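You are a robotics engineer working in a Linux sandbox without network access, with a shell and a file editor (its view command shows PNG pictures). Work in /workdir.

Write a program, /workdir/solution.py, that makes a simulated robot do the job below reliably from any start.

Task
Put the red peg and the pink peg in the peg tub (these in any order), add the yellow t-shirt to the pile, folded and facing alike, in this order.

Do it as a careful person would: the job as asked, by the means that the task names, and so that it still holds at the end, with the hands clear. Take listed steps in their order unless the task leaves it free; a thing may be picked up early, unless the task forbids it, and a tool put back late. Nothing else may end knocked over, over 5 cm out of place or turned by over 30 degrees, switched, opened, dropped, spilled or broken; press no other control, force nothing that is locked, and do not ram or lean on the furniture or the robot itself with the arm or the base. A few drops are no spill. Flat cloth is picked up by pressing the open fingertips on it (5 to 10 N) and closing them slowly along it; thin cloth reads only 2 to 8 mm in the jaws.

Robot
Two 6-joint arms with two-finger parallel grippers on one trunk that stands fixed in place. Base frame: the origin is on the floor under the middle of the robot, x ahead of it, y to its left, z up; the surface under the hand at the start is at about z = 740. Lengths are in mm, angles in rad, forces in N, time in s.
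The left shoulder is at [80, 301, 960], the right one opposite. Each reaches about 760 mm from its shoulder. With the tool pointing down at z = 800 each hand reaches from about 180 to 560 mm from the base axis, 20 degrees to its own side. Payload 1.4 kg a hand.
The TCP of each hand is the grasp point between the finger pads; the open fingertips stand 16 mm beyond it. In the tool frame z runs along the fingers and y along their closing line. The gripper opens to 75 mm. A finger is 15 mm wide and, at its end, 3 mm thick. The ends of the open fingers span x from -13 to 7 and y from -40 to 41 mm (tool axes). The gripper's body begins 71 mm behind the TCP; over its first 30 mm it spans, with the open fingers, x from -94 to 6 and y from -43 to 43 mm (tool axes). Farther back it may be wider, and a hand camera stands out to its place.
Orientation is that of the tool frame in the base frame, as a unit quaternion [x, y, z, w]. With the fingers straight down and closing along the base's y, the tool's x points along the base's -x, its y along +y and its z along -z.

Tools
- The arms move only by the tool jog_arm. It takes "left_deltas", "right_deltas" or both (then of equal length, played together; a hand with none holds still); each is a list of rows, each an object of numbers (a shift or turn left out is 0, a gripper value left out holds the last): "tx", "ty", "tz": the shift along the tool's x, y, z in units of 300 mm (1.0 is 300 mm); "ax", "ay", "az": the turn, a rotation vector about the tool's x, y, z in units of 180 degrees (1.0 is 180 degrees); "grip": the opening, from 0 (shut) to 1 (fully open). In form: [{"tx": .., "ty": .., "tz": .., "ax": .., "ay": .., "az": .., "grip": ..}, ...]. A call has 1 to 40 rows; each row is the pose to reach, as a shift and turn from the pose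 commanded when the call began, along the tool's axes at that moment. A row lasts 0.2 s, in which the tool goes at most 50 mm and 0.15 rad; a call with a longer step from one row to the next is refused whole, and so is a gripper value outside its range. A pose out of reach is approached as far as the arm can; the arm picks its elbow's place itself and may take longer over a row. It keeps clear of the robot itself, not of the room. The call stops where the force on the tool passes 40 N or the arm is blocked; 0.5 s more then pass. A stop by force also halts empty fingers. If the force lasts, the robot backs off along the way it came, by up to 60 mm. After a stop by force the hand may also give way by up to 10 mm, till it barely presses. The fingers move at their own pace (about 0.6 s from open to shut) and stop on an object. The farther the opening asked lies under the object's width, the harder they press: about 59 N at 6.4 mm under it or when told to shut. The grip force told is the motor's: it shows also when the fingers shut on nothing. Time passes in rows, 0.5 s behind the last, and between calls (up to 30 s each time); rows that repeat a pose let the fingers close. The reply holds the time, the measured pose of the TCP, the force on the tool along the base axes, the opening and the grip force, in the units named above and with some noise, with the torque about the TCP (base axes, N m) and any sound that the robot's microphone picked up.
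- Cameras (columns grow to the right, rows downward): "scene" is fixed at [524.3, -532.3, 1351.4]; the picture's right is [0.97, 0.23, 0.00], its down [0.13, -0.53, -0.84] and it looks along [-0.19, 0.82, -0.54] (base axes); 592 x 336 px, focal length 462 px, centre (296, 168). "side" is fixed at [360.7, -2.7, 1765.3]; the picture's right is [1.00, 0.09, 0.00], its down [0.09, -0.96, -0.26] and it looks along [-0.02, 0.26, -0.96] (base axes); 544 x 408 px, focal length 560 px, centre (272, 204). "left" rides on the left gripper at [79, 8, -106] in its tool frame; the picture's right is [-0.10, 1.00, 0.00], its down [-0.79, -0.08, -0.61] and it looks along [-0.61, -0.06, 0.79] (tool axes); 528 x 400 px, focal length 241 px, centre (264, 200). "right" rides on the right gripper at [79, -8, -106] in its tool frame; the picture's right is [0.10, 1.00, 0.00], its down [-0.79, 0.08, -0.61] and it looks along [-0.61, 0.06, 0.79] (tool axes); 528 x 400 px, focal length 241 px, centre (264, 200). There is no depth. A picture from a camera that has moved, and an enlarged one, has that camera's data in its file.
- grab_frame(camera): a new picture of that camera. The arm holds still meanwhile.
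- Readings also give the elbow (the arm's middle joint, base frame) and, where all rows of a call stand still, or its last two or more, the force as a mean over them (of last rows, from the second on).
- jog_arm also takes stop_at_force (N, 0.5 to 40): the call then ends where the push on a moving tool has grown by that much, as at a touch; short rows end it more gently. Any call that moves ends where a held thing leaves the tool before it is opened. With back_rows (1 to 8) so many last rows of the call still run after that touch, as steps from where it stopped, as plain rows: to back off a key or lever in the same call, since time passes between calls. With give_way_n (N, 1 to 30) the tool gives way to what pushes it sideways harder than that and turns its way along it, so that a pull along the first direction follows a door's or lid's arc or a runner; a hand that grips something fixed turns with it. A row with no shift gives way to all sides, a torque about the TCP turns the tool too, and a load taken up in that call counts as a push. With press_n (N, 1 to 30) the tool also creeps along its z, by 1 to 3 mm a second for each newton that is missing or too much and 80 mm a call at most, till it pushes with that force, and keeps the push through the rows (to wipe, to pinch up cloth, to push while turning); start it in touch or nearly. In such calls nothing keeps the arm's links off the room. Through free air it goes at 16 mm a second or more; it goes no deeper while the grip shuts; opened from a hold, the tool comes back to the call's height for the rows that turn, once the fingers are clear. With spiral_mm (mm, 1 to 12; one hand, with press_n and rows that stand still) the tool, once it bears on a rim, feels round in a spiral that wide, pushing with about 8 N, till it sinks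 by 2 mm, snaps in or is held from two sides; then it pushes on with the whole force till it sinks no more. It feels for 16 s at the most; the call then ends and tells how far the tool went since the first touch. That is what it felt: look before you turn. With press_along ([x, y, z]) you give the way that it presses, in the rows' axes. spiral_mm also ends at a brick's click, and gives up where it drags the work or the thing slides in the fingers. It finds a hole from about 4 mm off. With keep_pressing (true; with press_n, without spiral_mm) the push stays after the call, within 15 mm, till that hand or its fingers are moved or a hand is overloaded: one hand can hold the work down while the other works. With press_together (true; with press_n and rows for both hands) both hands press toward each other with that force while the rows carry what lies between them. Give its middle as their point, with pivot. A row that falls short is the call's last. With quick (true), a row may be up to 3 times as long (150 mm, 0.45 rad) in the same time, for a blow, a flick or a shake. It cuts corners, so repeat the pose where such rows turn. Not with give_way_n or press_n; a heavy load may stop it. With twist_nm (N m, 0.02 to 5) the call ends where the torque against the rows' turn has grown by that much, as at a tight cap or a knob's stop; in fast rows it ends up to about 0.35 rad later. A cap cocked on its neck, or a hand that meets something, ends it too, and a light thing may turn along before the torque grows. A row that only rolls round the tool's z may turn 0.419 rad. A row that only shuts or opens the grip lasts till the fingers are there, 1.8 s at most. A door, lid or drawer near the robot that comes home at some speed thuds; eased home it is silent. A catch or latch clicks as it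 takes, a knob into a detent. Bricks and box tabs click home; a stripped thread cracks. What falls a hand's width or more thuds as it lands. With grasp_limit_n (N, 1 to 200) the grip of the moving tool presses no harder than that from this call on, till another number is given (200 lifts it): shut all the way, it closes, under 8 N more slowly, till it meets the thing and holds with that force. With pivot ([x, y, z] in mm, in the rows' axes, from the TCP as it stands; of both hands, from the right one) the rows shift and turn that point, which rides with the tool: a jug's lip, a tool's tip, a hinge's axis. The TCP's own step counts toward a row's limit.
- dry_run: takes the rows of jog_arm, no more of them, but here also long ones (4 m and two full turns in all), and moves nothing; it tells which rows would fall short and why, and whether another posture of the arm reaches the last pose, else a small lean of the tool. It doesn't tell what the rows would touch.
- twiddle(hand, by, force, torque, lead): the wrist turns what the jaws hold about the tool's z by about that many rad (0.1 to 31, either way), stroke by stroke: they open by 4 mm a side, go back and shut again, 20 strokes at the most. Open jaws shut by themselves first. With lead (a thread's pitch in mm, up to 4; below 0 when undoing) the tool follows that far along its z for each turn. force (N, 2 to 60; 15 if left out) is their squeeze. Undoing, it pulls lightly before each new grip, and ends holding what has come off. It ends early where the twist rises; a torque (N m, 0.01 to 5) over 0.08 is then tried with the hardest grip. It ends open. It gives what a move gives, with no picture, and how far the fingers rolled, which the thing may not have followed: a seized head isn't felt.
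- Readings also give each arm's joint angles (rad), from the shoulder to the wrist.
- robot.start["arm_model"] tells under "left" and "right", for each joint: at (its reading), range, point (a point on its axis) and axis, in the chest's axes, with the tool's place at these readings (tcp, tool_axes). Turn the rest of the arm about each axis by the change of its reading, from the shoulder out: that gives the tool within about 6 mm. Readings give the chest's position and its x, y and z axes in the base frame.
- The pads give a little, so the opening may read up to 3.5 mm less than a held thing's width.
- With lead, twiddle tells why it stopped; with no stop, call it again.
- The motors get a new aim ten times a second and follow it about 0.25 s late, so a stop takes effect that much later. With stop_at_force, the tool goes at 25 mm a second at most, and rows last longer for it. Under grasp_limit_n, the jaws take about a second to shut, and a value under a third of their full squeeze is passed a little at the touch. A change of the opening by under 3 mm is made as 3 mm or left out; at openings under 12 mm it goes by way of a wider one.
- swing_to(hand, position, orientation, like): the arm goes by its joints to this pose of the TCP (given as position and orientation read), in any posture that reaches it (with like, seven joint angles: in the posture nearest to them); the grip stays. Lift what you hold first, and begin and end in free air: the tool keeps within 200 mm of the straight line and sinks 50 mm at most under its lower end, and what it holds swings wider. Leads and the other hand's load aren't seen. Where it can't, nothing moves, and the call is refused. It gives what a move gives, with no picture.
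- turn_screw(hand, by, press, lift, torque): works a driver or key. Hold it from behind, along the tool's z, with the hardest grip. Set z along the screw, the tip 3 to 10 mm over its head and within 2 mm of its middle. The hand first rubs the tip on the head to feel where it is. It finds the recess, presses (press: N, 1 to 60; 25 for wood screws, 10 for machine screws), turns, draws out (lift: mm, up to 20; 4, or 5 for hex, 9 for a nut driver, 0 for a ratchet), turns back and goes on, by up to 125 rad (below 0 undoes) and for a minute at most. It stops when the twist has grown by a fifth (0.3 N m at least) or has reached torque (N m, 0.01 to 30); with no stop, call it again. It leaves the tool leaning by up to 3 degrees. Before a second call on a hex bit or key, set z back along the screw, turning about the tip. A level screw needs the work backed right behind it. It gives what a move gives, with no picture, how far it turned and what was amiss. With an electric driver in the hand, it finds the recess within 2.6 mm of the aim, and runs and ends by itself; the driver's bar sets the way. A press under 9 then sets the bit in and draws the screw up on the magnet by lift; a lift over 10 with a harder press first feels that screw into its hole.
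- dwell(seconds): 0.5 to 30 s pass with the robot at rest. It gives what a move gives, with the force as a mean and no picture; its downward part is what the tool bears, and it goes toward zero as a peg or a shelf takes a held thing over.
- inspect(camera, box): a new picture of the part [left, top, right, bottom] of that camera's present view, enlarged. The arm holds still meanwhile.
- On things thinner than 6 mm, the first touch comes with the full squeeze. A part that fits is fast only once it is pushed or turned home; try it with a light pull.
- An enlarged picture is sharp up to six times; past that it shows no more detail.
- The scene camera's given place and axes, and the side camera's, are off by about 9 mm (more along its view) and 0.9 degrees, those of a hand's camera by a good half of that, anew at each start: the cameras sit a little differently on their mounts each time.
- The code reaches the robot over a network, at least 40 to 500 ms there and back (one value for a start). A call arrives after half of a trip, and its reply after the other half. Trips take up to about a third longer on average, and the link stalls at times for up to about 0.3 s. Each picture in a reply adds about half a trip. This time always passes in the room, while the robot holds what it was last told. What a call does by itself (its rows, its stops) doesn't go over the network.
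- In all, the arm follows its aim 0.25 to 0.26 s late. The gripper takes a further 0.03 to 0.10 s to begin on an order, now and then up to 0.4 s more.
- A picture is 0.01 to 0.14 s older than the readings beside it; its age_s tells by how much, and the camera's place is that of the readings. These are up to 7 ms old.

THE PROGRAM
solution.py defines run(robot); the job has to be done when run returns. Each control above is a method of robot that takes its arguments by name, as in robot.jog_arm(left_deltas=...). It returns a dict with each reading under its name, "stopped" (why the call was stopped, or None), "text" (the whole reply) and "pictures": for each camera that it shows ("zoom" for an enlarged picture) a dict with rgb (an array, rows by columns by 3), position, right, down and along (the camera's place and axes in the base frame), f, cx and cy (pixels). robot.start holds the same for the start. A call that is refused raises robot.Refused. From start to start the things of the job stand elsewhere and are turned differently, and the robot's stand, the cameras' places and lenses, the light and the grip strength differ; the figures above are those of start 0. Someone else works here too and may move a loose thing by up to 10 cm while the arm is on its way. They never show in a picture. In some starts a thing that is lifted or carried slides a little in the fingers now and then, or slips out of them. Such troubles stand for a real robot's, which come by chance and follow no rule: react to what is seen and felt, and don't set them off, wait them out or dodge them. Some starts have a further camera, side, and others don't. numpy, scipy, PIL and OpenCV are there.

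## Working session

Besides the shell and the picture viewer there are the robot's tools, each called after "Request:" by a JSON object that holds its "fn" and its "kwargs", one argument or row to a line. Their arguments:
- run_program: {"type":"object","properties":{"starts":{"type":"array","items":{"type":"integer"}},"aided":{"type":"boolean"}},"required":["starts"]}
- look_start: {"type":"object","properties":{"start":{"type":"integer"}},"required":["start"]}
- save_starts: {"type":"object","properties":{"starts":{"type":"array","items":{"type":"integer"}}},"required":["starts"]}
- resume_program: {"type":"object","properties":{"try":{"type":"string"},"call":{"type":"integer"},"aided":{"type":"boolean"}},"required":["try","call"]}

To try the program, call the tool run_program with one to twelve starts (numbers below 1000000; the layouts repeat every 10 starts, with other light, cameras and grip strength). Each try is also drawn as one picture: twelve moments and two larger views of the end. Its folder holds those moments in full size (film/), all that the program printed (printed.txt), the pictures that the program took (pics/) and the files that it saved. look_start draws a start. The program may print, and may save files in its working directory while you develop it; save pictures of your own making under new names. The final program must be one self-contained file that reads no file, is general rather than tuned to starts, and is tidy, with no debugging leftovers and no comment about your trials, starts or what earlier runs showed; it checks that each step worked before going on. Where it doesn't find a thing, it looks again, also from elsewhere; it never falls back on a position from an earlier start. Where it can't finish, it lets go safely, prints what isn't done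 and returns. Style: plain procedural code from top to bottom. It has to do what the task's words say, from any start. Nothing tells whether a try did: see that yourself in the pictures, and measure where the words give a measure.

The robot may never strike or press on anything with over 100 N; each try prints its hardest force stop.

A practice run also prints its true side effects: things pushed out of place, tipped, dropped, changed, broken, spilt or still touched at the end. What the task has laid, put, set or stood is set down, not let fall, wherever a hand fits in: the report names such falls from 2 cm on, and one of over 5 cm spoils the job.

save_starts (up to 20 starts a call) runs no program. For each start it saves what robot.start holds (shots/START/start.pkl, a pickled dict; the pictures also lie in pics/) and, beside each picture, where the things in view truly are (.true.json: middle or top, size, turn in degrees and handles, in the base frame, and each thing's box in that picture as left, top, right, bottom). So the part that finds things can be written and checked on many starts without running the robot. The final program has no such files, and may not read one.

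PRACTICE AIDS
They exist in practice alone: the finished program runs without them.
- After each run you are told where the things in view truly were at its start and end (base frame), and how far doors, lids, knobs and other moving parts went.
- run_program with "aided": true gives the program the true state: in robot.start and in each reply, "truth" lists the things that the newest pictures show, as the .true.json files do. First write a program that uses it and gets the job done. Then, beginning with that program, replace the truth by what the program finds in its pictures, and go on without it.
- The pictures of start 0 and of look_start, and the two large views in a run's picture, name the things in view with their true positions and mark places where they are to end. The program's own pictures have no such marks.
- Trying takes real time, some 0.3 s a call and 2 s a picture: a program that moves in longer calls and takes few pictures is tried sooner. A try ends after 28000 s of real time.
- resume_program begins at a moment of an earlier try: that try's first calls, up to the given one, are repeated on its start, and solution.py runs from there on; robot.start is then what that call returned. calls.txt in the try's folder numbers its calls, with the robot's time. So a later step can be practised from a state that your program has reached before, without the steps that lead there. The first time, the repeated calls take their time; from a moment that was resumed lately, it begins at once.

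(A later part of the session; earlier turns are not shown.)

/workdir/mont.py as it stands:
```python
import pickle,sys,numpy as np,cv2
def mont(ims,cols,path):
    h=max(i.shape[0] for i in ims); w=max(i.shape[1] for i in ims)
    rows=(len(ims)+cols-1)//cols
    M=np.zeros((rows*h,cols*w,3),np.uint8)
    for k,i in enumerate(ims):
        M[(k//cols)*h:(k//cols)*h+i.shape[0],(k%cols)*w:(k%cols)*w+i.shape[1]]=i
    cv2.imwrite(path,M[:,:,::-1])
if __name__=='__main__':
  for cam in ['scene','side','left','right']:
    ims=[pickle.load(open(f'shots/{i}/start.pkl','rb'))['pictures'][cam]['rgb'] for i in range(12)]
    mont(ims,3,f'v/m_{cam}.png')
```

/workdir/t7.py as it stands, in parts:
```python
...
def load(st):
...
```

Request:
{"fn": "run_program", "kwargs": {
  "starts": [4310,4321,4332,4343,4354,4365,4376,4387,4398,4409,4415,4421],
  "aided": false
}}

```text
start 4310: the program ran to its end; ended at 374 s after 190 calls; force stops 0; side effects: none; picture: runs/058_start4310/film.png
truly, at the start (base frame, mm): red peg middle [286.0, 262.0, 748.0], turned -32.0 degrees; peg tub middle [622.0, 402.0, 757.0], turned -75.0 degrees; pink peg middle [454.0, 266.0, 748.0], turned -16.0 degrees; yellow t-shirt middle [491.0, 50.0, 742.0], its own corners (two of the hem, then the upper outer ends) [[259.0, -117.0, 742.0], [260.0, 216.0, 742.0], [606.0, 302.0, 743.0], [606.0, -203.0, 743.0]], the middle of its top edge [694.0, 50.0, 742.0], 100% lying open; folded blue t-shirt middle [376.0, 452.0, 771.0], turned -88.0 degrees; folded white t-shirt middle [374.0, 456.0, 750.0], turned -91.0 degrees; side panel middle [285.0, -345.0, 768.0], turned -90.0 degrees; side panel middle [337.0, -345.0, 768.0], turned -90.0 degrees; green roof middle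 [425.0, -341.0, 750.0], turned -90.0 degrees
truly, at the end (base frame, mm): red peg middle [643.0, 409.0, 752.0], turned 104.0 degrees; peg tub middle [622.0, 403.0, 757.0], turned -75.0 degrees; pink peg middle [617.0, 402.0, 752.0], turned 103.0 degrees; yellow t-shirt middle [365.0, 438.0, 793.0], its own corners (two of the hem, then the upper outer ends) [[446.0, 461.0, 784.0], [462.0, 425.0, 795.0], [399.0, 486.0, 800.0], [388.0, 523.0, 800.0]], the middle of its top edge [482.0, 451.0, 783.0], 28% lying open; side panel middle [285.0, -345.0, 768.0], turned -90.0 degrees; side panel middle [337.0, -345.0, 768.0], turned -90.0 degrees; folded blue t-shirt middle [378.0, 444.0, 771.0], turned -84.0 degrees; folded white t-shirt middle [378.0, 451.0, 750.0], turned -86.0 degrees; long bench middle [295.0, -500.0, 749.0], turned -90.0 degrees; green roof middle [425.0, -341.0, 750.0], turned -90.0 degrees; long bench middle [295.0, -615.0, 749.0], turned -90.0 degrees; floor board middle [548.0, -445.0, 779.0], turned -90.0 degrees; driver seat middle [295.0, -710.0, 757.0], turned -90.0 degrees
The yellow t-shirt's edges are seen within 8 mm of the pile's.
Done.

start 4321: the program ran to its end; ended at 401 s after 190 calls; force stops 0; side effects: none; picture: runs/058_start4321/film.png
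truly, at the start (base frame, mm): red peg middle [249.0, 363.0, 748.0], turned 19.0 degrees; peg tub middle [612.0, 552.0, 757.0], turned 76.0 degrees; pink peg middle [387.0, 326.0, 748.0], turned 36.0 degrees; yellow t-shirt middle [441.0, 100.0, 742.0], its own corners (two of the hem, then the upper outer ends) [[209.0, -67.0, 742.0], [210.0, 266.0, 742.0], [556.0, 352.0, 743.0], [556.0, -153.0, 743.0]], the middle of its top edge [644.0, 100.0, 742.0], 100% lying open; folded blue t-shirt middle [378.0, 548.0, 771.0], turned -101.0 degrees; folded white t-shirt middle [376.0, 548.0, 750.0], turned -104.0 degrees; side panel middle [287.0, -295.0, 768.0], turned -90.0 degrees; side panel middle [235.0, -295.0, 768.0], turned -90.0 degrees; green roof middle [375.0, -291.0, 750.0], turned -90.0 degrees
truly, at the end (base frame, mm): red peg middle [633.0, 554.0, 752.0], turned 74.0 degrees; peg tub middle [615.0, 553.0, 757.0], turned 77.0 degrees; pink peg middle [610.0, 552.0, 752.0], turned 67.0 degrees; yellow t-shirt middle [352.0, 536.0, 792.0], its own corners (two of the hem, then the upper outer ends) [[425.0, 546.0, 783.0], [421.0, 469.0, 793.0], [395.0, 586.0, 802.0], [384.0, 612.0, 805.0]], the middle of its top edge [473.0, 538.0, 783.0], 30% lying open; side panel middle [287.0, -295.0, 768.0], turned -90.0 degrees; side panel middle [235.0, -295.0, 768.0], turned -90.0 degrees; long bench middle [245.0, -450.0, 749.0], turned -90.0 degrees; green roof middle [375.0, -291.0, 750.0], turned -90.0 degrees; folded blue t-shirt middle [373.0, 543.0, 771.0], turned -92.0 degrees; folded white t-shirt middle [372.0, 542.0, 750.0], turned -93.0 degrees; long bench middle [245.0, -565.0, 749.0], turned -90.0 degrees; floor board middle [498.0, -395.0, 779.0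], turned -90.0 degrees; driver seat middle [245.0, -660.0, 757.0], turned -90.0 degrees; windscreen frame middle [245.0, -715.0, 768.0], turned -90.0 degrees; leaflet middle [643.0, -560.0, 873.0], turned -90.0 degrees
The yellow t-shirt's edges are seen within 12 mm of the pile's.
Done.

start 4332: the program ran to its end; ended at 452 s after 198 calls; force stops 0; side effects: none; picture: runs/058_start4332/film.png
truly, at the start (base frame, mm): red peg middle [305.0, 283.0, 748.0], turned 0.0 degrees; peg tub middle [717.0, 515.0, 757.0], turned -89.0 degrees; pink peg middle [313.0, 244.0, 748.0], turned -3.0 degrees; yellow t-shirt middle [491.0, 50.0, 742.0], its own corners (two of the hem, then the upper outer ends) [[259.0, -117.0, 742.0], [260.0, 216.0, 742.0], [606.0, 302.0, 743.0], [606.0, -203.0, 743.0]], the middle of its top edge [694.0, 50.0, 742.0], 100% lying open; folded blue t-shirt middle [401.0, 462.0, 771.0], turned -86.0 degrees; folded white t-shirt middle [402.0, 468.0, 750.0], turned -89.0 degrees; side panel middle [285.0, -345.0, 768.0], turned -90.0 degrees; side panel middle [337.0, -345.0, 768.0], turned -90.0 degrees; green roof middle [425.0, -341.0, 750.0], turned -90.0 degrees
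truly, at the end (base frame, mm): red peg middle [714.0, 512.0, 752.0], turned 109.0 degrees; peg tub middle [697.0, 509.0, 757.0], turned -84.0 degrees; pink peg middle [687.0, 515.0, 752.0], turned 106.0 degrees; yellow t-shirt middle [395.0, 455.0, 795.0], its own corners (two of the hem, then the upper outer ends) [[486.0, 486.0, 783.0], [484.0, 438.0, 794.0], [428.0, 512.0, 805.0], [410.0, 531.0, 800.0]], the middle of its top edge [505.0, 473.0, 783.0], 26% lying open; side panel middle [285.0, -345.0, 768.0], turned -90.0 degrees; side panel middle [337.0, -345.0, 768.0], turned -90.0 degrees; folded blue t-shirt middle [399.0, 451.0, 771.0], turned -82.0 degrees; folded white t-shirt middle [399.0, 458.0, 750.0], turned -84.0 degrees; long bench middle [295.0, -500.0, 749.0], turned -90.0 degrees; green roof middle [425.0, -341.0, 750.0], turned -90.0 degrees; long bench middle [295.0, -615.0, 749.0], turned -90.0 degrees; floor board middle [548.0, -445.0, 779.0], turned -90.0 degrees; driver seat middle [295.0, -710.0, 757.0], turned -90.0 degrees
The yellow t-shirt's edges are seen within 14 mm of the pile's.
Done.

start 4343: the program ran to its end; ended at 456 s after 195 calls; force stops 0; side effects: none; picture: runs/058_start4343/film.png
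truly, at the start (base frame, mm): red peg middle [311.0, 307.0, 748.0], turned 2.0 degrees; peg tub middle [645.0, 447.0, 757.0], turned 120.0 degrees; pink peg middle [416.0, 334.0, 748.0], turned -7.0 degrees; yellow t-shirt middle [491.0, 100.0, 742.0], its own corners (two of the hem, then the upper outer ends) [[259.0, -67.0, 742.0], [260.0, 266.0, 742.0], [606.0, 352.0, 743.0], [606.0, -153.0, 743.0]], the middle of its top edge [694.0, 100.0, 742.0], 100% lying open; folded blue t-shirt middle [384.0, 492.0, 771.0], turned -82.0 degrees; folded white t-shirt middle [384.0, 500.0, 750.0], turned -84.0 degrees; side panel middle [285.0, -295.0, 768.0], turned -90.0 degrees; side panel middle [337.0, -295.0, 768.0], turned -90.0 degrees; green roof middle [425.0, -291.0, 750.0], turned -90.0 degrees
truly, at the end (base frame, mm): red peg middle [660.0, 457.0, 752.0], turned 122.0 degrees; peg tub middle [642.0, 445.0, 757.0], turned 121.0 degrees; pink peg middle [638.0, 443.0, 752.0], turned 120.0 degrees; yellow t-shirt middle [376.0, 491.0, 794.0], its own corners (two of the hem, then the upper outer ends) [[462.0, 521.0, 783.0], [468.0, 464.0, 791.0], [410.0, 550.0, 800.0], [386.0, 571.0, 802.0]], the middle of its top edge [486.0, 526.0, 783.0], 27% lying open; side panel middle [285.0, -295.0, 768.0], turned -90.0 degrees; side panel middle [337.0, -295.0, 768.0], turned -90.0 degrees; long bench middle [295.0, -450.0, 749.0], turned -90.0 degrees; folded blue t-shirt middle [383.0, 485.0, 771.0], turned -78.0 degrees; folded white t-shirt middle [382.0, 493.0, 750.0], turned -80.0 degrees; green roof middle [425.0, -291.0, 750.0], turned -90.0 degrees; long bench middle [295.0, -565.0, 749.0], turned -90.0 degrees; floor board middle [548.0, -395.0,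 779.0], turned -90.0 degrees; driver seat middle [295.0, -660.0, 757.0], turned -90.0 degrees; windscreen frame middle [295.0, -715.0, 768.0], turned -90.0 degrees
The yellow t-shirt's edges are seen within 10 mm of the pile's.
Done.

start 4354: the program ran to its end; ended at 398 s after 186 calls; force stops 0; side effects: none; picture: runs/058_start4354/film.png
truly, at the start (base frame, mm): red peg middle [295.0, 331.0, 748.0], turned 8.0 degrees; peg tub middle [663.0, 443.0, 757.0], turned 142.0 degrees; pink peg middle [411.0, 287.0, 748.0], turned -7.0 degrees; yellow t-shirt middle [491.0, 100.0, 742.0], its own corners (two of the hem, then the upper outer ends) [[260.0, -67.0, 742.0], [260.0, 266.0, 742.0], [606.0, 352.0, 743.0], [606.0, -152.0, 743.0]], the middle of its top edge [694.0, 100.0, 742.0], 100% lying open; folded blue t-shirt middle [403.0, 481.0, 771.0], turned -81.0 degrees; folded white t-shirt middle [403.0, 489.0, 750.0], turned -84.0 degrees; side panel middle [285.0, -295.0, 768.0], turned -90.0 degrees; side panel middle [337.0, -295.0, 768.0], turned -90.0 degrees; green roof middle [425.0, -291.0, 750.0], turned -90.0 degrees
truly, at the end (base frame, mm): red peg middle [672.0, 456.0, 752.0], turned -37.0 degrees; peg tub middle [666.0, 444.0, 757.0], turned 141.0 degrees; pink peg middle [650.0, 443.0, 752.0], turned -30.0 degrees; yellow t-shirt middle [395.0, 477.0, 794.0], its own corners (two of the hem, then the upper outer ends) [[471.0, 500.0, 785.0], [486.0, 458.0, 794.0], [431.0, 548.0, 802.0], [394.0, 544.0, 793.0]], the middle of its top edge [502.0, 518.0, 783.0], 26% lying open; side panel middle [285.0, -295.0, 768.0], turned -90.0 degrees; side panel middle [337.0, -295.0, 768.0], turned -90.0 degrees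; long bench middle [295.0, -450.0, 749.0], turned -90.0 degrees; folded blue t-shirt middle [403.0, 474.0, 771.0], turned -78.0 degrees; folded white t-shirt middle [402.0, 482.0, 750.0], turned -80.0 degrees; green roof middle [425.0, -291.0, 750.0], turned -90.0 degrees; long bench middle [295.0, -565.0, 749.0], turned -90.0 degrees; driver seat middle [295.0, -660.0, 757.0], turned -90.0 degrees; floor board middle [548.0, -395.0, 779.0], turned -90.0 degrees; windscreen frame middle [295.0, -715.0, 768.0], turned -90.0 degrees
The yellow t-shirt's edges are seen within 14 mm of the pile's.
Done.

start 4365: the program ran to its end; ended at 450 s after 203 calls; force stops 0; side effects: none; picture: runs/058_start4365/film.png
truly, at the start (base frame, mm): red peg middle [303.0, 308.0, 748.0], turned 7.0 degrees; peg tub middle [664.0, 557.0, 757.0], turned -90.0 degrees; pink peg middle [409.0, 339.0, 748.0], turned 17.0 degrees; yellow t-shirt middle [491.0, 100.0, 742.0], its own corners (two of the hem, then the upper outer ends) [[259.0, -67.0, 742.0], [260.0, 266.0, 742.0], [606.0, 352.0, 743.0], [606.0, -153.0, 743.0]], the middle of its top edge [694.0, 100.0, 742.0], 100% lying open; folded blue t-shirt middle [373.0, 487.0, 771.0], turned -89.0 degrees; folded white t-shirt middle [371.0, 490.0, 750.0], turned -91.0 degrees; side panel middle [285.0, -295.0, 768.0], turned -90.0 degrees; side panel middle [337.0, -295.0, 768.0], turned -90.0 degrees; green roof middle [425.0, -291.0, 750.0], turned -90.0 degrees
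truly, at the end (base frame, mm): red peg middle [672.0, 556.0, 752.0], turned 91.0 degrees; peg tub middle [652.0, 553.0, 757.0], turned -88.0 degrees; pink peg middle [631.0, 553.0, 753.0], turned 104.0 degrees; yellow t-shirt middle [371.0, 475.0, 793.0], its own corners (two of the hem, then the upper outer ends) [[459.0, 513.0, 785.0], [433.0, 426.0, 794.0], [412.0, 529.0, 802.0], [395.0, 556.0, 805.0]], the middle of its top edge [487.0, 476.0, 783.0], 28% lying open; side panel middle [285.0, -295.0, 768.0], turned -90.0 degrees; side panel middle [337.0, -295.0, 768.0], turned -90.0 degrees; long bench middle [295.0, -450.0, 749.0], turned -90.0 degrees; folded blue t-shirt middle [374.0, 479.0, 771.0], turned -85.0 degrees; folded white t-shirt middle [375.0, 483.0, 750.0], turned -88.0 degrees; green roof middle [425.0, -291.0, 750.0], turned -90.0 degrees; long bench middle [295.0, -565.0, 749.0], turned -90.0 degrees; floor board middle [548.0, -395.0, 779.0], turned -90.0 degrees; driver seat middle [295.0, -660.0, 757.0], turned -90.0 degrees; windscreen frame middle [295.0, -715.0, 768.0], turned -90.0 degrees
The yellow t-shirt's edges are seen within 11 mm of the pile's.
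Done.

start 4376: the program ran to its end; ended at 377 s after 197 calls; force stops 0; side effects: none; picture: runs/058_start4376/film.png
truly, at the start (base frame, mm): red peg middle [276.0, 341.0, 748.0], turned -11.0 degrees; peg tub middle [609.0, 493.0, 757.0], turned -164.0 degrees; pink peg middle [375.0, 341.0, 748.0], turned 0.0 degrees; yellow t-shirt middle [441.0, 150.0, 742.0], its own corners (two of the hem, then the upper outer ends) [[210.0, -17.0, 742.0], [210.0, 316.0, 742.0], [556.0, 402.0, 743.0], [556.0, -103.0, 743.0]], the middle of its top edge [644.0, 150.0, 742.0], 100% lying open; folded blue t-shirt middle [351.0, 541.0, 771.0], turned -90.0 degrees; folded white t-shirt middle [349.0, 543.0, 750.0], turned -93.0 degrees; side panel middle [287.0, -245.0, 768.0], turned -90.0 degrees; side panel middle [235.0, -245.0, 768.0], turned -90.0 degrees; green roof middle [375.0, -241.0, 750.0], turned -90.0 degrees
truly, at the end (base frame, mm): red peg middle [602.0, 507.0, 752.0], turned 14.0 degrees; peg tub middle [610.0, 493.0, 757.0], turned -164.0 degrees; pink peg middle [606.0, 484.0, 753.0], turned 15.0 degrees; yellow t-shirt middle [343.0, 533.0, 793.0], its own corners (two of the hem, then the upper outer ends) [[432.0, 552.0, 784.0], [418.0, 492.0, 793.0], [386.0, 583.0, 802.0], [374.0, 610.0, 791.0]], the middle of its top edge [459.0, 544.0, 783.0], 28% lying open; long bench middle [245.0, -400.0, 749.0], turned -90.0 degrees; side panel middle [287.0, -245.0, 768.0], turned -90.0 degrees; side panel middle [235.0, -245.0, 768.0], turned -90.0 degrees; long bench middle [245.0, -515.0, 749.0], turned -90.0 degrees; green roof middle [375.0, -241.0, 750.0], turned -90.0 degrees; folded blue t-shirt middle [349.0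, 533.0, 771.0], turned -87.0 degrees; folded white t-shirt middle [350.0, 538.0, 750.0], turned -89.0 degrees; floor board middle [498.0, -345.0, 779.0], turned -90.0 degrees; driver seat middle [245.0, -610.0, 757.0], turned -90.0 degrees; windscreen frame middle [245.0, -665.0, 768.0], turned -90.0 degrees; leaflet middle [643.0, -510.0, 873.0], turned -90.0 degrees
The yellow t-shirt's edges are seen within 7 mm of the pile's.
Done.

start 4387: the program ran to its end; ended at 409 s after 192 calls; force stops 0; side effects: none; picture: runs/058_start4387/film.png
truly, at the start (base frame, mm): red peg middle [326.0, 288.0, 748.0], turned -3.0 degrees; peg tub middle [620.0, 589.0, 757.0], turned 71.0 degrees; pink peg middle [446.0, 307.0, 748.0], turned 21.0 degrees; yellow t-shirt middle [491.0, 100.0, 742.0], its own corners (two of the hem, then the upper outer ends) [[259.0, -67.0, 742.0], [260.0, 266.0, 742.0], [606.0, 352.0, 743.0], [606.0, -153.0, 743.0]], the middle of its top edge [694.0, 100.0, 742.0], 100% lying open; folded blue t-shirt middle [386.0, 492.0, 771.0], turned -81.0 degrees; folded white t-shirt middle [385.0, 501.0, 750.0], turned -83.0 degrees; side panel middle [285.0, -295.0, 768.0], turned -90.0 degrees; side panel middle [337.0, -295.0, 768.0], turned -90.0 degrees; green roof middle [425.0, -291.0, 750.0], turned -90.0 degrees
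truly, at the end (base frame, mm): red peg middle [630.0, 575.0, 752.0], turned 66.0 degrees; peg tub middle [610.0, 587.0, 757.0], turned 72.0 degrees; pink peg middle [601.0, 586.0, 752.0], turned 68.0 degrees; yellow t-shirt middle [378.0, 484.0, 793.0], its own corners (two of the hem, then the upper outer ends) [[445.0, 496.0, 783.0], [484.0, 473.0, 793.0], [405.0, 540.0, 804.0], [384.0, 566.0, 805.0]], the middle of its top edge [492.0, 510.0, 783.0], 29% lying open; side panel middle [285.0, -295.0, 768.0], turned -90.0 degrees; side panel middle [337.0, -295.0, 768.0], turned -90.0 degrees; long bench middle [295.0, -450.0, 749.0], turned -90.0 degrees; folded blue t-shirt middle [390.0, 482.0, 771.0], turned -78.0 degrees; folded white t-shirt middle [389.0, 491.0, 750.0], turned -80.0 degrees; green roof middle [425.0, -291.0, 750.0], turned -90.0 degrees; long bench middle [295.0, -565.0, 749.0], turned -90.0 degrees; floor board middle [548.0, -395.0, 779.0], turned -90.0 degrees; driver seat middle [295.0, -660.0, 757.0], turned -90.0 degrees; windscreen frame middle [295.0, -715.0, 768.0], turned -90.0 degrees
The yellow t-shirt's edges are seen within 7 mm of the pile's.
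Done.

start 4398: the program ran to its end; ended at 442 s after 228 calls; force stops 0; side effects: none; picture: runs/058_start4398/film.png
truly, at the start (base frame, mm): red peg middle [283.0, 376.0, 748.0], turned -16.0 degrees; peg tub middle [704.0, 444.0, 757.0], turned -6.0 degrees; pink peg middle [418.0, 365.0, 748.0], turned 5.0 degrees; yellow t-shirt middle [491.0, 150.0, 742.0], its own corners (two of the hem, then the upper outer ends) [[260.0, -17.0, 742.0], [260.0, 316.0, 742.0], [606.0, 402.0, 743.0], [606.0, -102.0, 743.0]], the middle of its top edge [694.0, 150.0, 742.0], 100% lying open; folded blue t-shirt middle [397.0, 542.0, 771.0], turned -76.0 degrees; folded white t-shirt middle [396.0, 551.0, 750.0], turned -78.0 degrees; side panel middle [285.0, -245.0, 768.0], turned -90.0 degrees; side panel middle [337.0, -245.0, 768.0], turned -90.0 degrees; green roof middle [425.0, -241.0, 750.0], turned -90.0 degrees
truly, at the end (base frame, mm): red peg middle [724.0, 457.0, 752.0], turned -30.0 degrees; peg tub middle [711.0, 446.0, 757.0], turned -7.0 degrees; pink peg middle [706.0, 441.0, 752.0], turned -21.0 degrees; yellow t-shirt middle [400.0, 532.0, 793.0], its own corners (two of the hem, then the upper outer ends) [[480.0, 582.0, 785.0], [501.0, 517.0, 794.0], [420.0, 591.0, 805.0], [401.0, 608.0, 808.0]], the middle of its top edge [510.0, 566.0, 783.0], 29% lying open; long bench middle [295.0, -400.0, 749.0], turned -90.0 degrees; side panel middle [285.0, -245.0, 768.0], turned -90.0 degrees; side panel middle [337.0, -245.0, 768.0], turned -90.0 degrees; long bench middle [295.0, -515.0, 749.0], turned -90.0 degrees; green roof middle [425.0, -241.0, 750.0], turned -90.0 degrees; folded blue t-shirt middle [402.0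, 537.0, 771.0], turned -72.0 degrees; folded white t-shirt middle [401.0, 541.0, 750.0], turned -73.0 degrees; driver seat middle [295.0, -610.0, 757.0], turned -90.0 degrees; floor board middle [548.0, -345.0, 779.0], turned -90.0 degrees; windscreen frame middle [295.0, -665.0, 768.0], turned -90.0 degrees
The yellow t-shirt's edges are seen within 13 mm of the pile's.
Done.

start 4409: the program ran to its end; ended at 400 s after 190 calls; force stops 0; side effects: none; picture: runs/058_start4409/film.png
truly, at the start (base frame, mm): red peg middle [277.0, 243.0, 748.0], turned -9.0 degrees; peg tub middle [656.0, 547.0, 757.0], turned 112.0 degrees; pink peg middle [338.0, 290.0, 748.0], turned 0.0 degrees; yellow t-shirt middle [491.0, 50.0, 742.0], its own corners (two of the hem, then the upper outer ends) [[259.0, -117.0, 742.0], [260.0, 216.0, 742.0], [606.0, 302.0, 743.0], [606.0, -203.0, 743.0]], the middle of its top edge [694.0, 50.0, 742.0], 100% lying open; folded blue t-shirt middle [391.0, 433.0, 771.0], turned -82.0 degrees; folded white t-shirt middle [391.0, 441.0, 750.0], turned -85.0 degrees; side panel middle [337.0, -345.0, 768.0], turned -90.0 degrees; dish rack middle [-200.0, 768.0, 973.0], turned 0.0 degrees; green roof middle [425.0, -341.0, 750.0], turned -90.0 degrees
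truly, at the end (base frame, mm): red peg middle [668.0, 560.0, 752.0], turned 121.0 degrees; peg tub middle [651.0, 546.0, 757.0], turned 114.0 degrees; pink peg middle [648.0, 546.0, 753.0], turned 118.0 degrees; yellow t-shirt middle [377.0, 419.0, 793.0], its own corners (two of the hem, then the upper outer ends) [[461.0, 450.0, 784.0], [468.0, 422.0, 791.0], [399.0, 479.0, 801.0], [393.0, 497.0, 791.0]], the middle of its top edge [487.0, 444.0, 783.0], 27% lying open; side panel middle [285.0, -345.0, 768.0], turned -90.0 degrees; side panel middle [337.0, -345.0, 768.0], turned -90.0 degrees; folded blue t-shirt middle [392.0, 427.0, 771.0], turned -78.0 degrees; folded white t-shirt middle [392.0, 435.0, 750.0], turned -80.0 degrees; long bench middle [295.0, -500.0, 749.0], turned -90.0 degrees; green roof middle [425.0, -341.0, 750.0], turned -90.0 degrees; long bench middle [295.0, -615.0, 749.0], turned -90.0 degrees; floor board middle [548.0, -445.0, 779.0], turned -90.0 degrees; driver seat middle [295.0, -710.0, 757.0], turned -90.0 degrees
The yellow t-shirt's edges are seen within 15 mm of the pile's.
Done.

start 4415: the program ran to its end; ended at 417 s after 201 calls; force stops 0; side effects: none; picture: runs/058_start4415/film.png
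truly, at the start (base frame, mm): red peg middle [303.0, 308.0, 748.0], turned 7.0 degrees; peg tub middle [664.0, 557.0, 757.0], turned -90.0 degrees; pink peg middle [409.0, 339.0, 748.0], turned 17.0 degrees; yellow t-shirt middle [491.0, 100.0, 742.0], its own corners (two of the hem, then the upper outer ends) [[259.0, -67.0, 742.0], [260.0, 266.0, 742.0], [606.0, 352.0, 743.0], [606.0, -153.0, 743.0]], the middle of its top edge [694.0, 100.0, 742.0], 100% lying open; folded blue t-shirt middle [373.0, 487.0, 771.0], turned -89.0 degrees; folded white t-shirt middle [371.0, 490.0, 750.0], turned -91.0 degrees; side panel middle [285.0, -295.0, 768.0], turned -90.0 degrees; side panel middle [337.0, -295.0, 768.0], turned -90.0 degrees; green roof middle [425.0, -291.0, 750.0], turned -90.0 degrees
truly, at the end (base frame, mm): red peg middle [679.0, 561.0, 752.0], turned 91.0 degrees; peg tub middle [656.0, 554.0, 757.0], turned -88.0 degrees; pink peg middle [635.0, 557.0, 753.0], turned 106.0 degrees; yellow t-shirt middle [378.0, 482.0, 795.0], its own corners (two of the hem, then the upper outer ends) [[471.0, 524.0, 783.0], [453.0, 458.0, 791.0], [432.0, 525.0, 808.0], [415.0, 559.0, 788.0]], the middle of its top edge [490.0, 487.0, 778.0], 27% lying open; side panel middle [285.0, -295.0, 768.0], turned -90.0 degrees; side panel middle [337.0, -295.0, 768.0], turned -90.0 degrees; long bench middle [295.0, -450.0, 749.0], turned -90.0 degrees; folded blue t-shirt middle [374.0, 480.0, 771.0], turned -85.0 degrees; folded white t-shirt middle [375.0, 486.0, 750.0], turned -88.0 degrees; green roof middle [425.0, -291.0, 750.0], turned -90.0 degrees; long bench middle [295.0, -565.0, 749.0], turned -90.0 degrees; floor board middle [548.0, -395.0, 779.0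], turned -90.0 degrees; driver seat middle [295.0, -660.0, 757.0], turned -90.0 degrees; windscreen frame middle [295.0, -715.0, 768.0], turned -90.0 degrees
The yellow t-shirt's edges are seen within 14 mm of the pile's.
Done.

start 4421: the program ran to its end; ended at 375 s after 197 calls; force stops 0; side effects: none; picture: runs/058_start4421/film.png
truly, at the start (base frame, mm): red peg middle [249.0, 363.0, 748.0], turned 19.0 degrees; peg tub middle [612.0, 552.0, 757.0], turned 76.0 degrees; pink peg middle [387.0, 326.0, 748.0], turned 36.0 degrees; yellow t-shirt middle [441.0, 100.0, 742.0], its own corners (two of the hem, then the upper outer ends) [[209.0, -67.0, 742.0], [210.0, 266.0, 742.0], [556.0, 352.0, 743.0], [556.0, -153.0, 743.0]], the middle of its top edge [644.0, 100.0, 742.0], 100% lying open; folded blue t-shirt middle [378.0, 548.0, 771.0], turned -101.0 degrees; folded white t-shirt middle [376.0, 548.0, 750.0], turned -104.0 degrees; side panel middle [287.0, -295.0, 768.0], turned -90.0 degrees; side panel middle [235.0, -295.0, 768.0], turned -90.0 degrees; green roof middle [375.0, -291.0, 750.0], turned -90.0 degrees
truly, at the end (base frame, mm): red peg middle [631.0, 553.0, 752.0], turned 81.0 degrees; peg tub middle [616.0, 552.0, 757.0], turned 77.0 degrees; pink peg middle [602.0, 555.0, 753.0], turned 75.0 degrees; yellow t-shirt middle [362.0, 538.0, 793.0], its own corners (two of the hem, then the upper outer ends) [[441.0, 555.0, 783.0], [422.0, 478.0, 793.0], [410.0, 586.0, 802.0], [405.0, 619.0, 796.0]], the middle of its top edge [479.0, 535.0, 783.0], 29% lying open; side panel middle [287.0, -295.0, 768.0], turned -90.0 degrees; side panel middle [235.0, -295.0, 768.0], turned -90.0 degrees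; long bench middle [245.0, -450.0, 749.0], turned -90.0 degrees; green roof middle [375.0, -291.0, 750.0], turned -90.0 degrees; folded blue t-shirt middle [374.0, 544.0, 771.0], turned -92.0 degrees; folded white t-shirt middle [372.0, 543.0, 750.0], turned -93.0 degrees; long bench middle [245.0, -565.0, 749.0], turned -90.0 degrees; floor board middle [498.0, -395.0, 779.0], turned -90.0 degrees; driver seat middle [245.0, -660.0, 757.0], turned -90.0 degrees; leaflet middle [643.0, -560.0, 873.0], turned -90.0 degrees
The yellow t-shirt's edges are seen within 8 mm of the pile's.
Done.
```

```bash
cd /workdir && cmp solution.py v/final_058.py && echo same && cat fv.py && python3 fv.py 058 1 && ls && wc -l solution.py
```

```text
same
import sys,glob,json,cv2,numpy as np
from mont import mont
# fv.py run index : the index-th last hand picture of each start, seen from above round the yellow patch
ims=[]
for d in sorted(glob.glob(f'runs/{sys.argv[1]}_start*')):
    f=sorted(glob.glob(d+'/pics/*_left.png'))[-int(sys.argv[2])]; j=json.load(open(f[:-3]+'json')); rgb=cv2.imread(f)[...,::-1]
    A=np.array([j['right'],j['down'],j['along']]).T
    def top(cx,cy,half,res):
        X,Y=np.meshgrid(np.arange(cx+half,cx-half,-res),np.arange(cy+half,cy-half,-res),indexing='ij')
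        q=(np.dstack([X,Y,X*0+797])-j['position'])@A; p=q[...,:2]/np.maximum(q[...,2:],1e-3)*j['f']+[j['cx'],j['cy']]-.5
        return cv2.remap(np.ascontiguousarray(rgb),np.clip(p,-9,9000).astype('f4'),None,cv2.INTER_CUBIC),X,Y
    im,X,Y=top(420,400,330,3); i=im.astype(float)+1; m=(i[...,2]/i[...,1]<0.5)&(i[...,0]/i[...,1]>0.9)&(i[...,0]/i[...,1]<1.5)&(i[...,0]>60)
    im=top(np.median(X[m]),np.median(Y[m]),165,1.2)[0]; im=np.clip(im*(200/np.percentile(im.max(2),90)),0,255).astype('u1')
    cv2.putText(im,d[-8:],(4,14),0,.5,(255,255,255)); ims.append(im)
mont(ims,4,'v/p.png')
__pycache__
an1.py
an2.py
an3.py
an4.py
an5.py
an6.py
an7.py
an8.py
bv.py
clear.py
e1.py
e2.py
e3.py
e4.py
e5.py
e6.py
e7.py
e8.py
fv.py
kin.py
lib.py
mk.sh
mkfinal.sh
mock.py
mont.py
pb.py
pics
poses.pkl
pv.py
rect.py
rr.py
runs
rv.py
sa.py
see.py
shots
sm.sh
solution.py
src
src_v1
src_v2
src_v3
src_v4
src_v5
src_v6
src_v7
src_v8
src_v9
start0
summ.py
sv.py
sz.py
t1.py
t10.py
t11.py
t12.py
t13.py
t2.py
t3.py
t4.py
t5.py
t6.py
t7.py
t8.py
t9.py
v
vv.py
1359 solution.py
```

View /workdir/v/p.png

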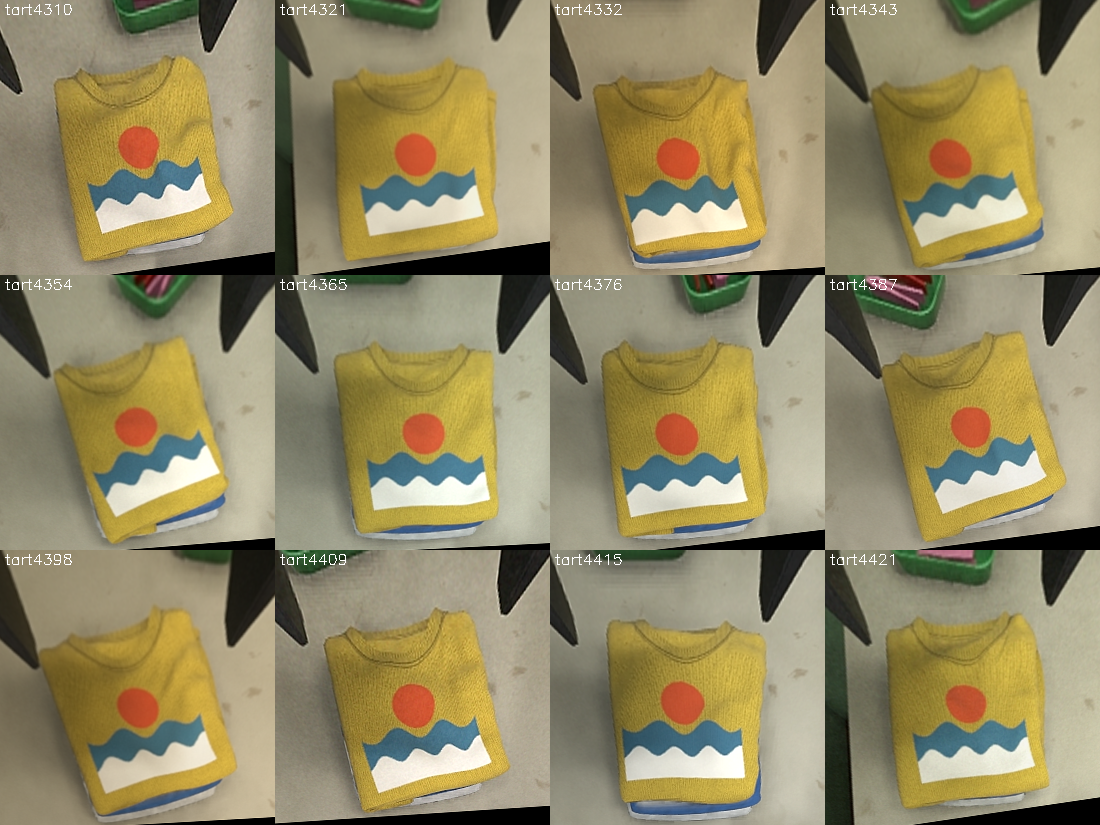

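```bash
cd /workdir && ls runs | grep 058; ls runs/058_start4310 runs/058_start4310/film; for d in runs/058_start*; do echo == $d; cat $d/printed.txt; done
```

```text
058_start4310
058_start4321
058_start4332
058_start4343
058_start4354
058_start4365
058_start4376
058_start4387
058_start4398
058_start4409
058_start4415
058_start4421
runs/058_start4310:
calls.txt
film
film.png
pics
printed.txt
solution.py

runs/058_start4310/film:
00_0s.png
01_29s.png
02_46s.png
03_66s.png
04_86s.png
05_107s.png
06_131s.png
07_166s.png
08_202s.png
09_254s.png
10_303s.png
11_374s.png
== runs/058_start4310
The yellow t-shirt's edges are seen within 8 mm of the pile's.
Done.
== runs/058_start4321
The yellow t-shirt's edges are seen within 12 mm of the pile's.
Done.
== runs/058_start4332
The yellow t-shirt's edges are seen within 14 mm of the pile's.
Done.
== runs/058_start4343
The yellow t-shirt's edges are seen within 10 mm of the pile's.
Done.
== runs/058_start4354
The yellow t-shirt's edges are seen within 14 mm of the pile's.
Done.
== runs/058_start4365
The yellow t-shirt's edges are seen within 11 mm of the pile's.
Done.
== runs/058_start4376
The yellow t-shirt's edges are seen within 7 mm of the pile's.
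Done.
== runs/058_start4387
The yellow t-shirt's edges are seen within 7 mm of the pile's.
Done.
== runs/058_start4398
The yellow t-shirt's edges are seen within 13 mm of the pile's.
Done.
== runs/058_start4409
The yellow t-shirt's edges are seen within 15 mm of the pile's.
Done.
== runs/058_start4415
The yellow t-shirt's edges are seen within 14 mm of the pile's.
Done.
== runs/058_start4421
The yellow t-shirt's edges are seen within 8 mm of the pile's.
Done.
```

```bash
cd /workdir && cat > fz.py <<'E'
import sys,glob,json,cv2,numpy as np
from mont import mont
ims=[]
for s in sys.argv[2:]:
    d=f'runs/{sys.argv[1]}_start{s}'
    f=sorted(glob.glob(d+'/pics/*_left.png'))[-1]; j=json.load(open(f[:-3]+'json')); rgb=cv2.imread(f)[...,::-1]
    A=np.array([j['right'],j['down'],j['along']]).T
    def top(cx,cy,half,res):
        X,Y=np.meshgrid(np.arange(cx+half,cx-half,-res),np.arange(cy+half,cy-half,-res),indexing='ij')
        q=(np.dstack([X,Y,X*0+797])-j['position'])@A; p=q[...,:2]/np.maximum(q[...,2:],1e-3)*j['f']+[j['cx'],j['cy']]-.5
        return cv2.remap(np.ascontiguousarray(rgb),np.clip(p,-9,9000).astype('f4'),None,cv2.INTER_CUBIC),X,Y
    im,X,Y=top(420,400,330,3); i=im.astype(float)+1; m=(i[...,2]/i[...,1]<0.5)&(i[...,0]/i[...,1]>0.9)&(i[...,0]/i[...,1]<1.5)&(i[...,0]>60)
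    im=top(np.median(X[m]),np.median(Y[m]),140,0.5)[0]; im=np.clip(im*(215/np.percentile(im.max(2),90)),0,255).astype('u1')
    cv2.putText(im,s,(4,14),0,.5,(255,255,255)); cv2.line(im,(520,20),(550,20),(255,0,0),2); cv2.putText(im,'15mm',(505,14),0,.45,(255,0,0)); ims.append(im)
mont(ims,3,'v/pz.png')
E
python3 fz.py 058 4321 4343 4376 4332 4354 4398; cp v/pz.png v/pz1.png; python3 fz.py 058 4310 4365 4387 4409 4415 4421; cp v/pz.png v/pz2.png
for d in runs/058_start*; do echo $d $(wc -l < $d/calls.txt); done; cut -c1-130 runs/058_start4398/calls.txt | awk 'NR%1==0' | head -240 | cut -c1-70 | paste - - - | head -90
```

```text
runs/058_start4310 190
runs/058_start4321 190
runs/058_start4332 198
runs/058_start4343 195
runs/058_start4354 186
runs/058_start4365 203
runs/058_start4376 197
runs/058_start4387 192
runs/058_start4398 228
runs/058_start4409 190
runs/058_start4415 201
runs/058_start4421 197
1 2.9 s jog_arm	2 4.8 s jog_arm	3 5.9 s dwell
4 6.0 s grab_frame	5 8.9 s jog_arm	6 10.0 s dwell
7 10.2 s grab_frame	8 13.8 s jog_arm	9 14.9 s dwell
10 15.0 s grab_frame	11 17.1 s jog_arm	12 18.2 s dwell
13 18.3 s grab_frame	14 22.0 s jog_arm	15 23.0 s dwell
16 23.2 s grab_frame	17 26.2 s jog_arm	18 28.6 s jog_arm
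19 29.7 s dwell	20 29.8 s grab_frame	21 32.9 s jog_arm
22 34.0 s dwell	23 34.1 s grab_frame	24 37.9 s jog_arm
25 39.0 s dwell	26 39.1 s grab_frame	27 40.9 s jog_arm
28 42.0 s dwell	29 42.1 s grab_frame	30 46.0 s jog_arm
31 47.1 s dwell	32 47.2 s grab_frame	33 51.3 s jog_arm
34 52.1 s grab_frame	35 53.9 s jog_arm	36 55.0 s dwell
37 55.1 s grab_frame	38 55.3 s grab_frame	39 58.5 s jog_arm
40 59.5 s dwell	41 59.6 s grab_frame	42 60.7 s grab_frame
43 63.7 s jog_arm	44 64.8 s dwell	45 64.9 s grab_frame
46 66.8 s jog_arm	47 68.0 s dwell	48 68.0 s grab_frame
49 71.5 s jog_arm	50 72.6 s dwell	51 72.7 s grab_frame
52 74.9 s jog_arm	53 76.0 s dwell	54 76.0 s grab_frame
55 78.0 s jog_arm	56 79.1 s dwell	57 79.2 s grab_frame
58 82.8 s jog_arm	59 83.9 s dwell	60 84.0 s grab_frame
61 85.8 s jog_arm	62 86.9 s dwell	63 87.0 s grab_frame
64 87.3 s dry_run	65 87.4 s dry_run	66 87.5 s dry_run
67 89.5 s jog_arm	68 90.5 s dwell	69 90.6 s grab_frame
70 93.0 s jog_arm	71 94.8 s jog_arm	72 96.2 s jog_arm
73 100.7 s jog_arm	74 101.8 s dwell	75 101.9 s grab_frame
76 105.5 s jog_arm	77 106.3 s jog_arm	78 107.1 s jog_arm
79 110.3 s jog_arm	80 114.3 s jog_arm	81 115.4 s dwell
82 115.5 s grab_frame	83 116.5 s grab_frame	84 119.8 s jog_arm
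85 120.8 s dwell	86 121.0 s grab_frame	87 121.2 s dry_run
88 123.4 s jog_arm	89 124.5 s dwell	90 124.6 s grab_frame
91 127.0 s jog_arm	92 128.8 s jog_arm	93 130.8 s jog_arm
94 134.9 s jog_arm	95 136.0 s dwell	96 136.1 s grab_frame
97 140.6 s jog_arm	98 141.7 s dwell	99 141.8 s grab_frame
100 146.7 s jog_arm	101 147.8 s dwell	102 147.9 s grab_frame
103 151.6 s jog_arm	104 152.4 s jog_arm	105 153.2 s jog_arm
106 155.9 s jog_arm	107 159.9 s jog_arm	108 161.0 s dwell
109 161.1 s grab_frame	110 166.8 s jog_arm	111 167.9 s dwell
112 167.9 s grab_frame	113 171.8 s jog_arm	114 175.4 s jog_arm
115 177.0 s jog_arm	116 177.8 s jog_arm	117 180.2 s jog_arm
118 182.0 s jog_arm	119 184.2 s jog_arm	120 185.3 s dwell
121 185.4 s grab_frame	122 186.9 s jog_arm	123 187.7 s jog_arm
124 189.9 s jog_arm	125 191.7 s jog_arm	126 194.3 s jog_arm
127 196.5 s jog_arm	128 200.1 s jog_arm	129 203.9 s jog_arm
130 207.2 s jog_arm	131 210.2 s jog_arm	132 213.7 s jog_arm
133 214.8 s dwell	134 214.9 s grab_frame	135 218.8 s jog_arm
136 222.4 s jog_arm	137 223.5 s dwell	138 223.6 s grab_frame
139 225.1 s jog_arm	140 226.2 s dwell	141 226.3 s grab_frame
142 230.1 s jog_arm	143 233.9 s jog_arm	144 235.5 s jog_arm
145 236.5 s jog_arm	146 238.7 s jog_arm	147 240.5 s jog_arm
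148 241.8 s jog_arm	149 248.3 s jog_arm	150 251.8 s jog_arm
151 255.0 s jog_arm	152 258.5 s jog_arm	153 259.5 s dwell
154 259.6 s grab_frame	155 263.5 s jog_arm	156 267.6 s jog_arm
157 269.3 s jog_arm	158 271.5 s jog_arm	159 273.3 s jog_arm
160 276.8 s jog_arm	161 277.9 s dwell	162 278.0 s grab_frame
163 279.1 s dwell	164 279.2 s grab_frame	165 283.8 s jog_arm
166 291.8 s jog_arm	167 295.4 s jog_arm	168 299.0 s jog_arm
169 300.1 s dwell	170 300.2 s grab_frame	171 303.9 s jog_arm
172 305.0 s dwell	173 305.1 s grab_frame	174 308.9 s jog_arm
175 311.6 s jog_arm	176 319.6 s jog_arm	177 321.6 s jog_arm
178 327.4 s jog_arm	179 328.5 s dwell	180 328.6 s grab_frame
181 330.6 s jog_arm	182 331.7 s dwell	183 331.8 s grab_frame
184 335.6 s jog_arm	185 338.8 s jog_arm	186 340.4 s jog_arm
187 341.2 s jog_arm	188 343.4 s jog_arm	189 345.4 s jog_arm
190 348.2 s jog_arm	191 349.2 s dwell	192 349.3 s grab_frame
193 351.0 s jog_arm	194 351.8 s jog_arm	195 354.0 s jog_arm
196 355.8 s jog_arm	197 362.1 s jog_arm	198 366.5 s jog_arm
199 369.7 s jog_arm	200 373.1 s jog_arm	201 375.1 s jog_arm
202 383.0 s jog_arm	203 386.0 s jog_arm	204 389.6 s jog_arm
205 393.0 s jog_arm	206 396.6 s jog_arm	207 400.5 s jog_arm
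208 402.3 s jog_arm	209 405.5 s jog_arm	210 408.8 s jog_arm
211 409.9 s dwell	212 409.9 s grab_frame	213 412.0 s jog_arm
214 413.2 s jog_arm	215 415.0 s jog_arm	216 416.2 s jog_arm
217 417.8 s jog_arm	218 419.7 s jog_arm	219 420.8 s dwell
220 420.9 s grab_frame	221 423.2 s jog_arm	222 425.8 s jog_arm
223 433.9 s jog_arm	224 435.8 s jog_arm	225 439.1 s jog_arm
226 440.2 s dwell	227 440.3 s grab_frame	228 442.3 s jog_arm
```

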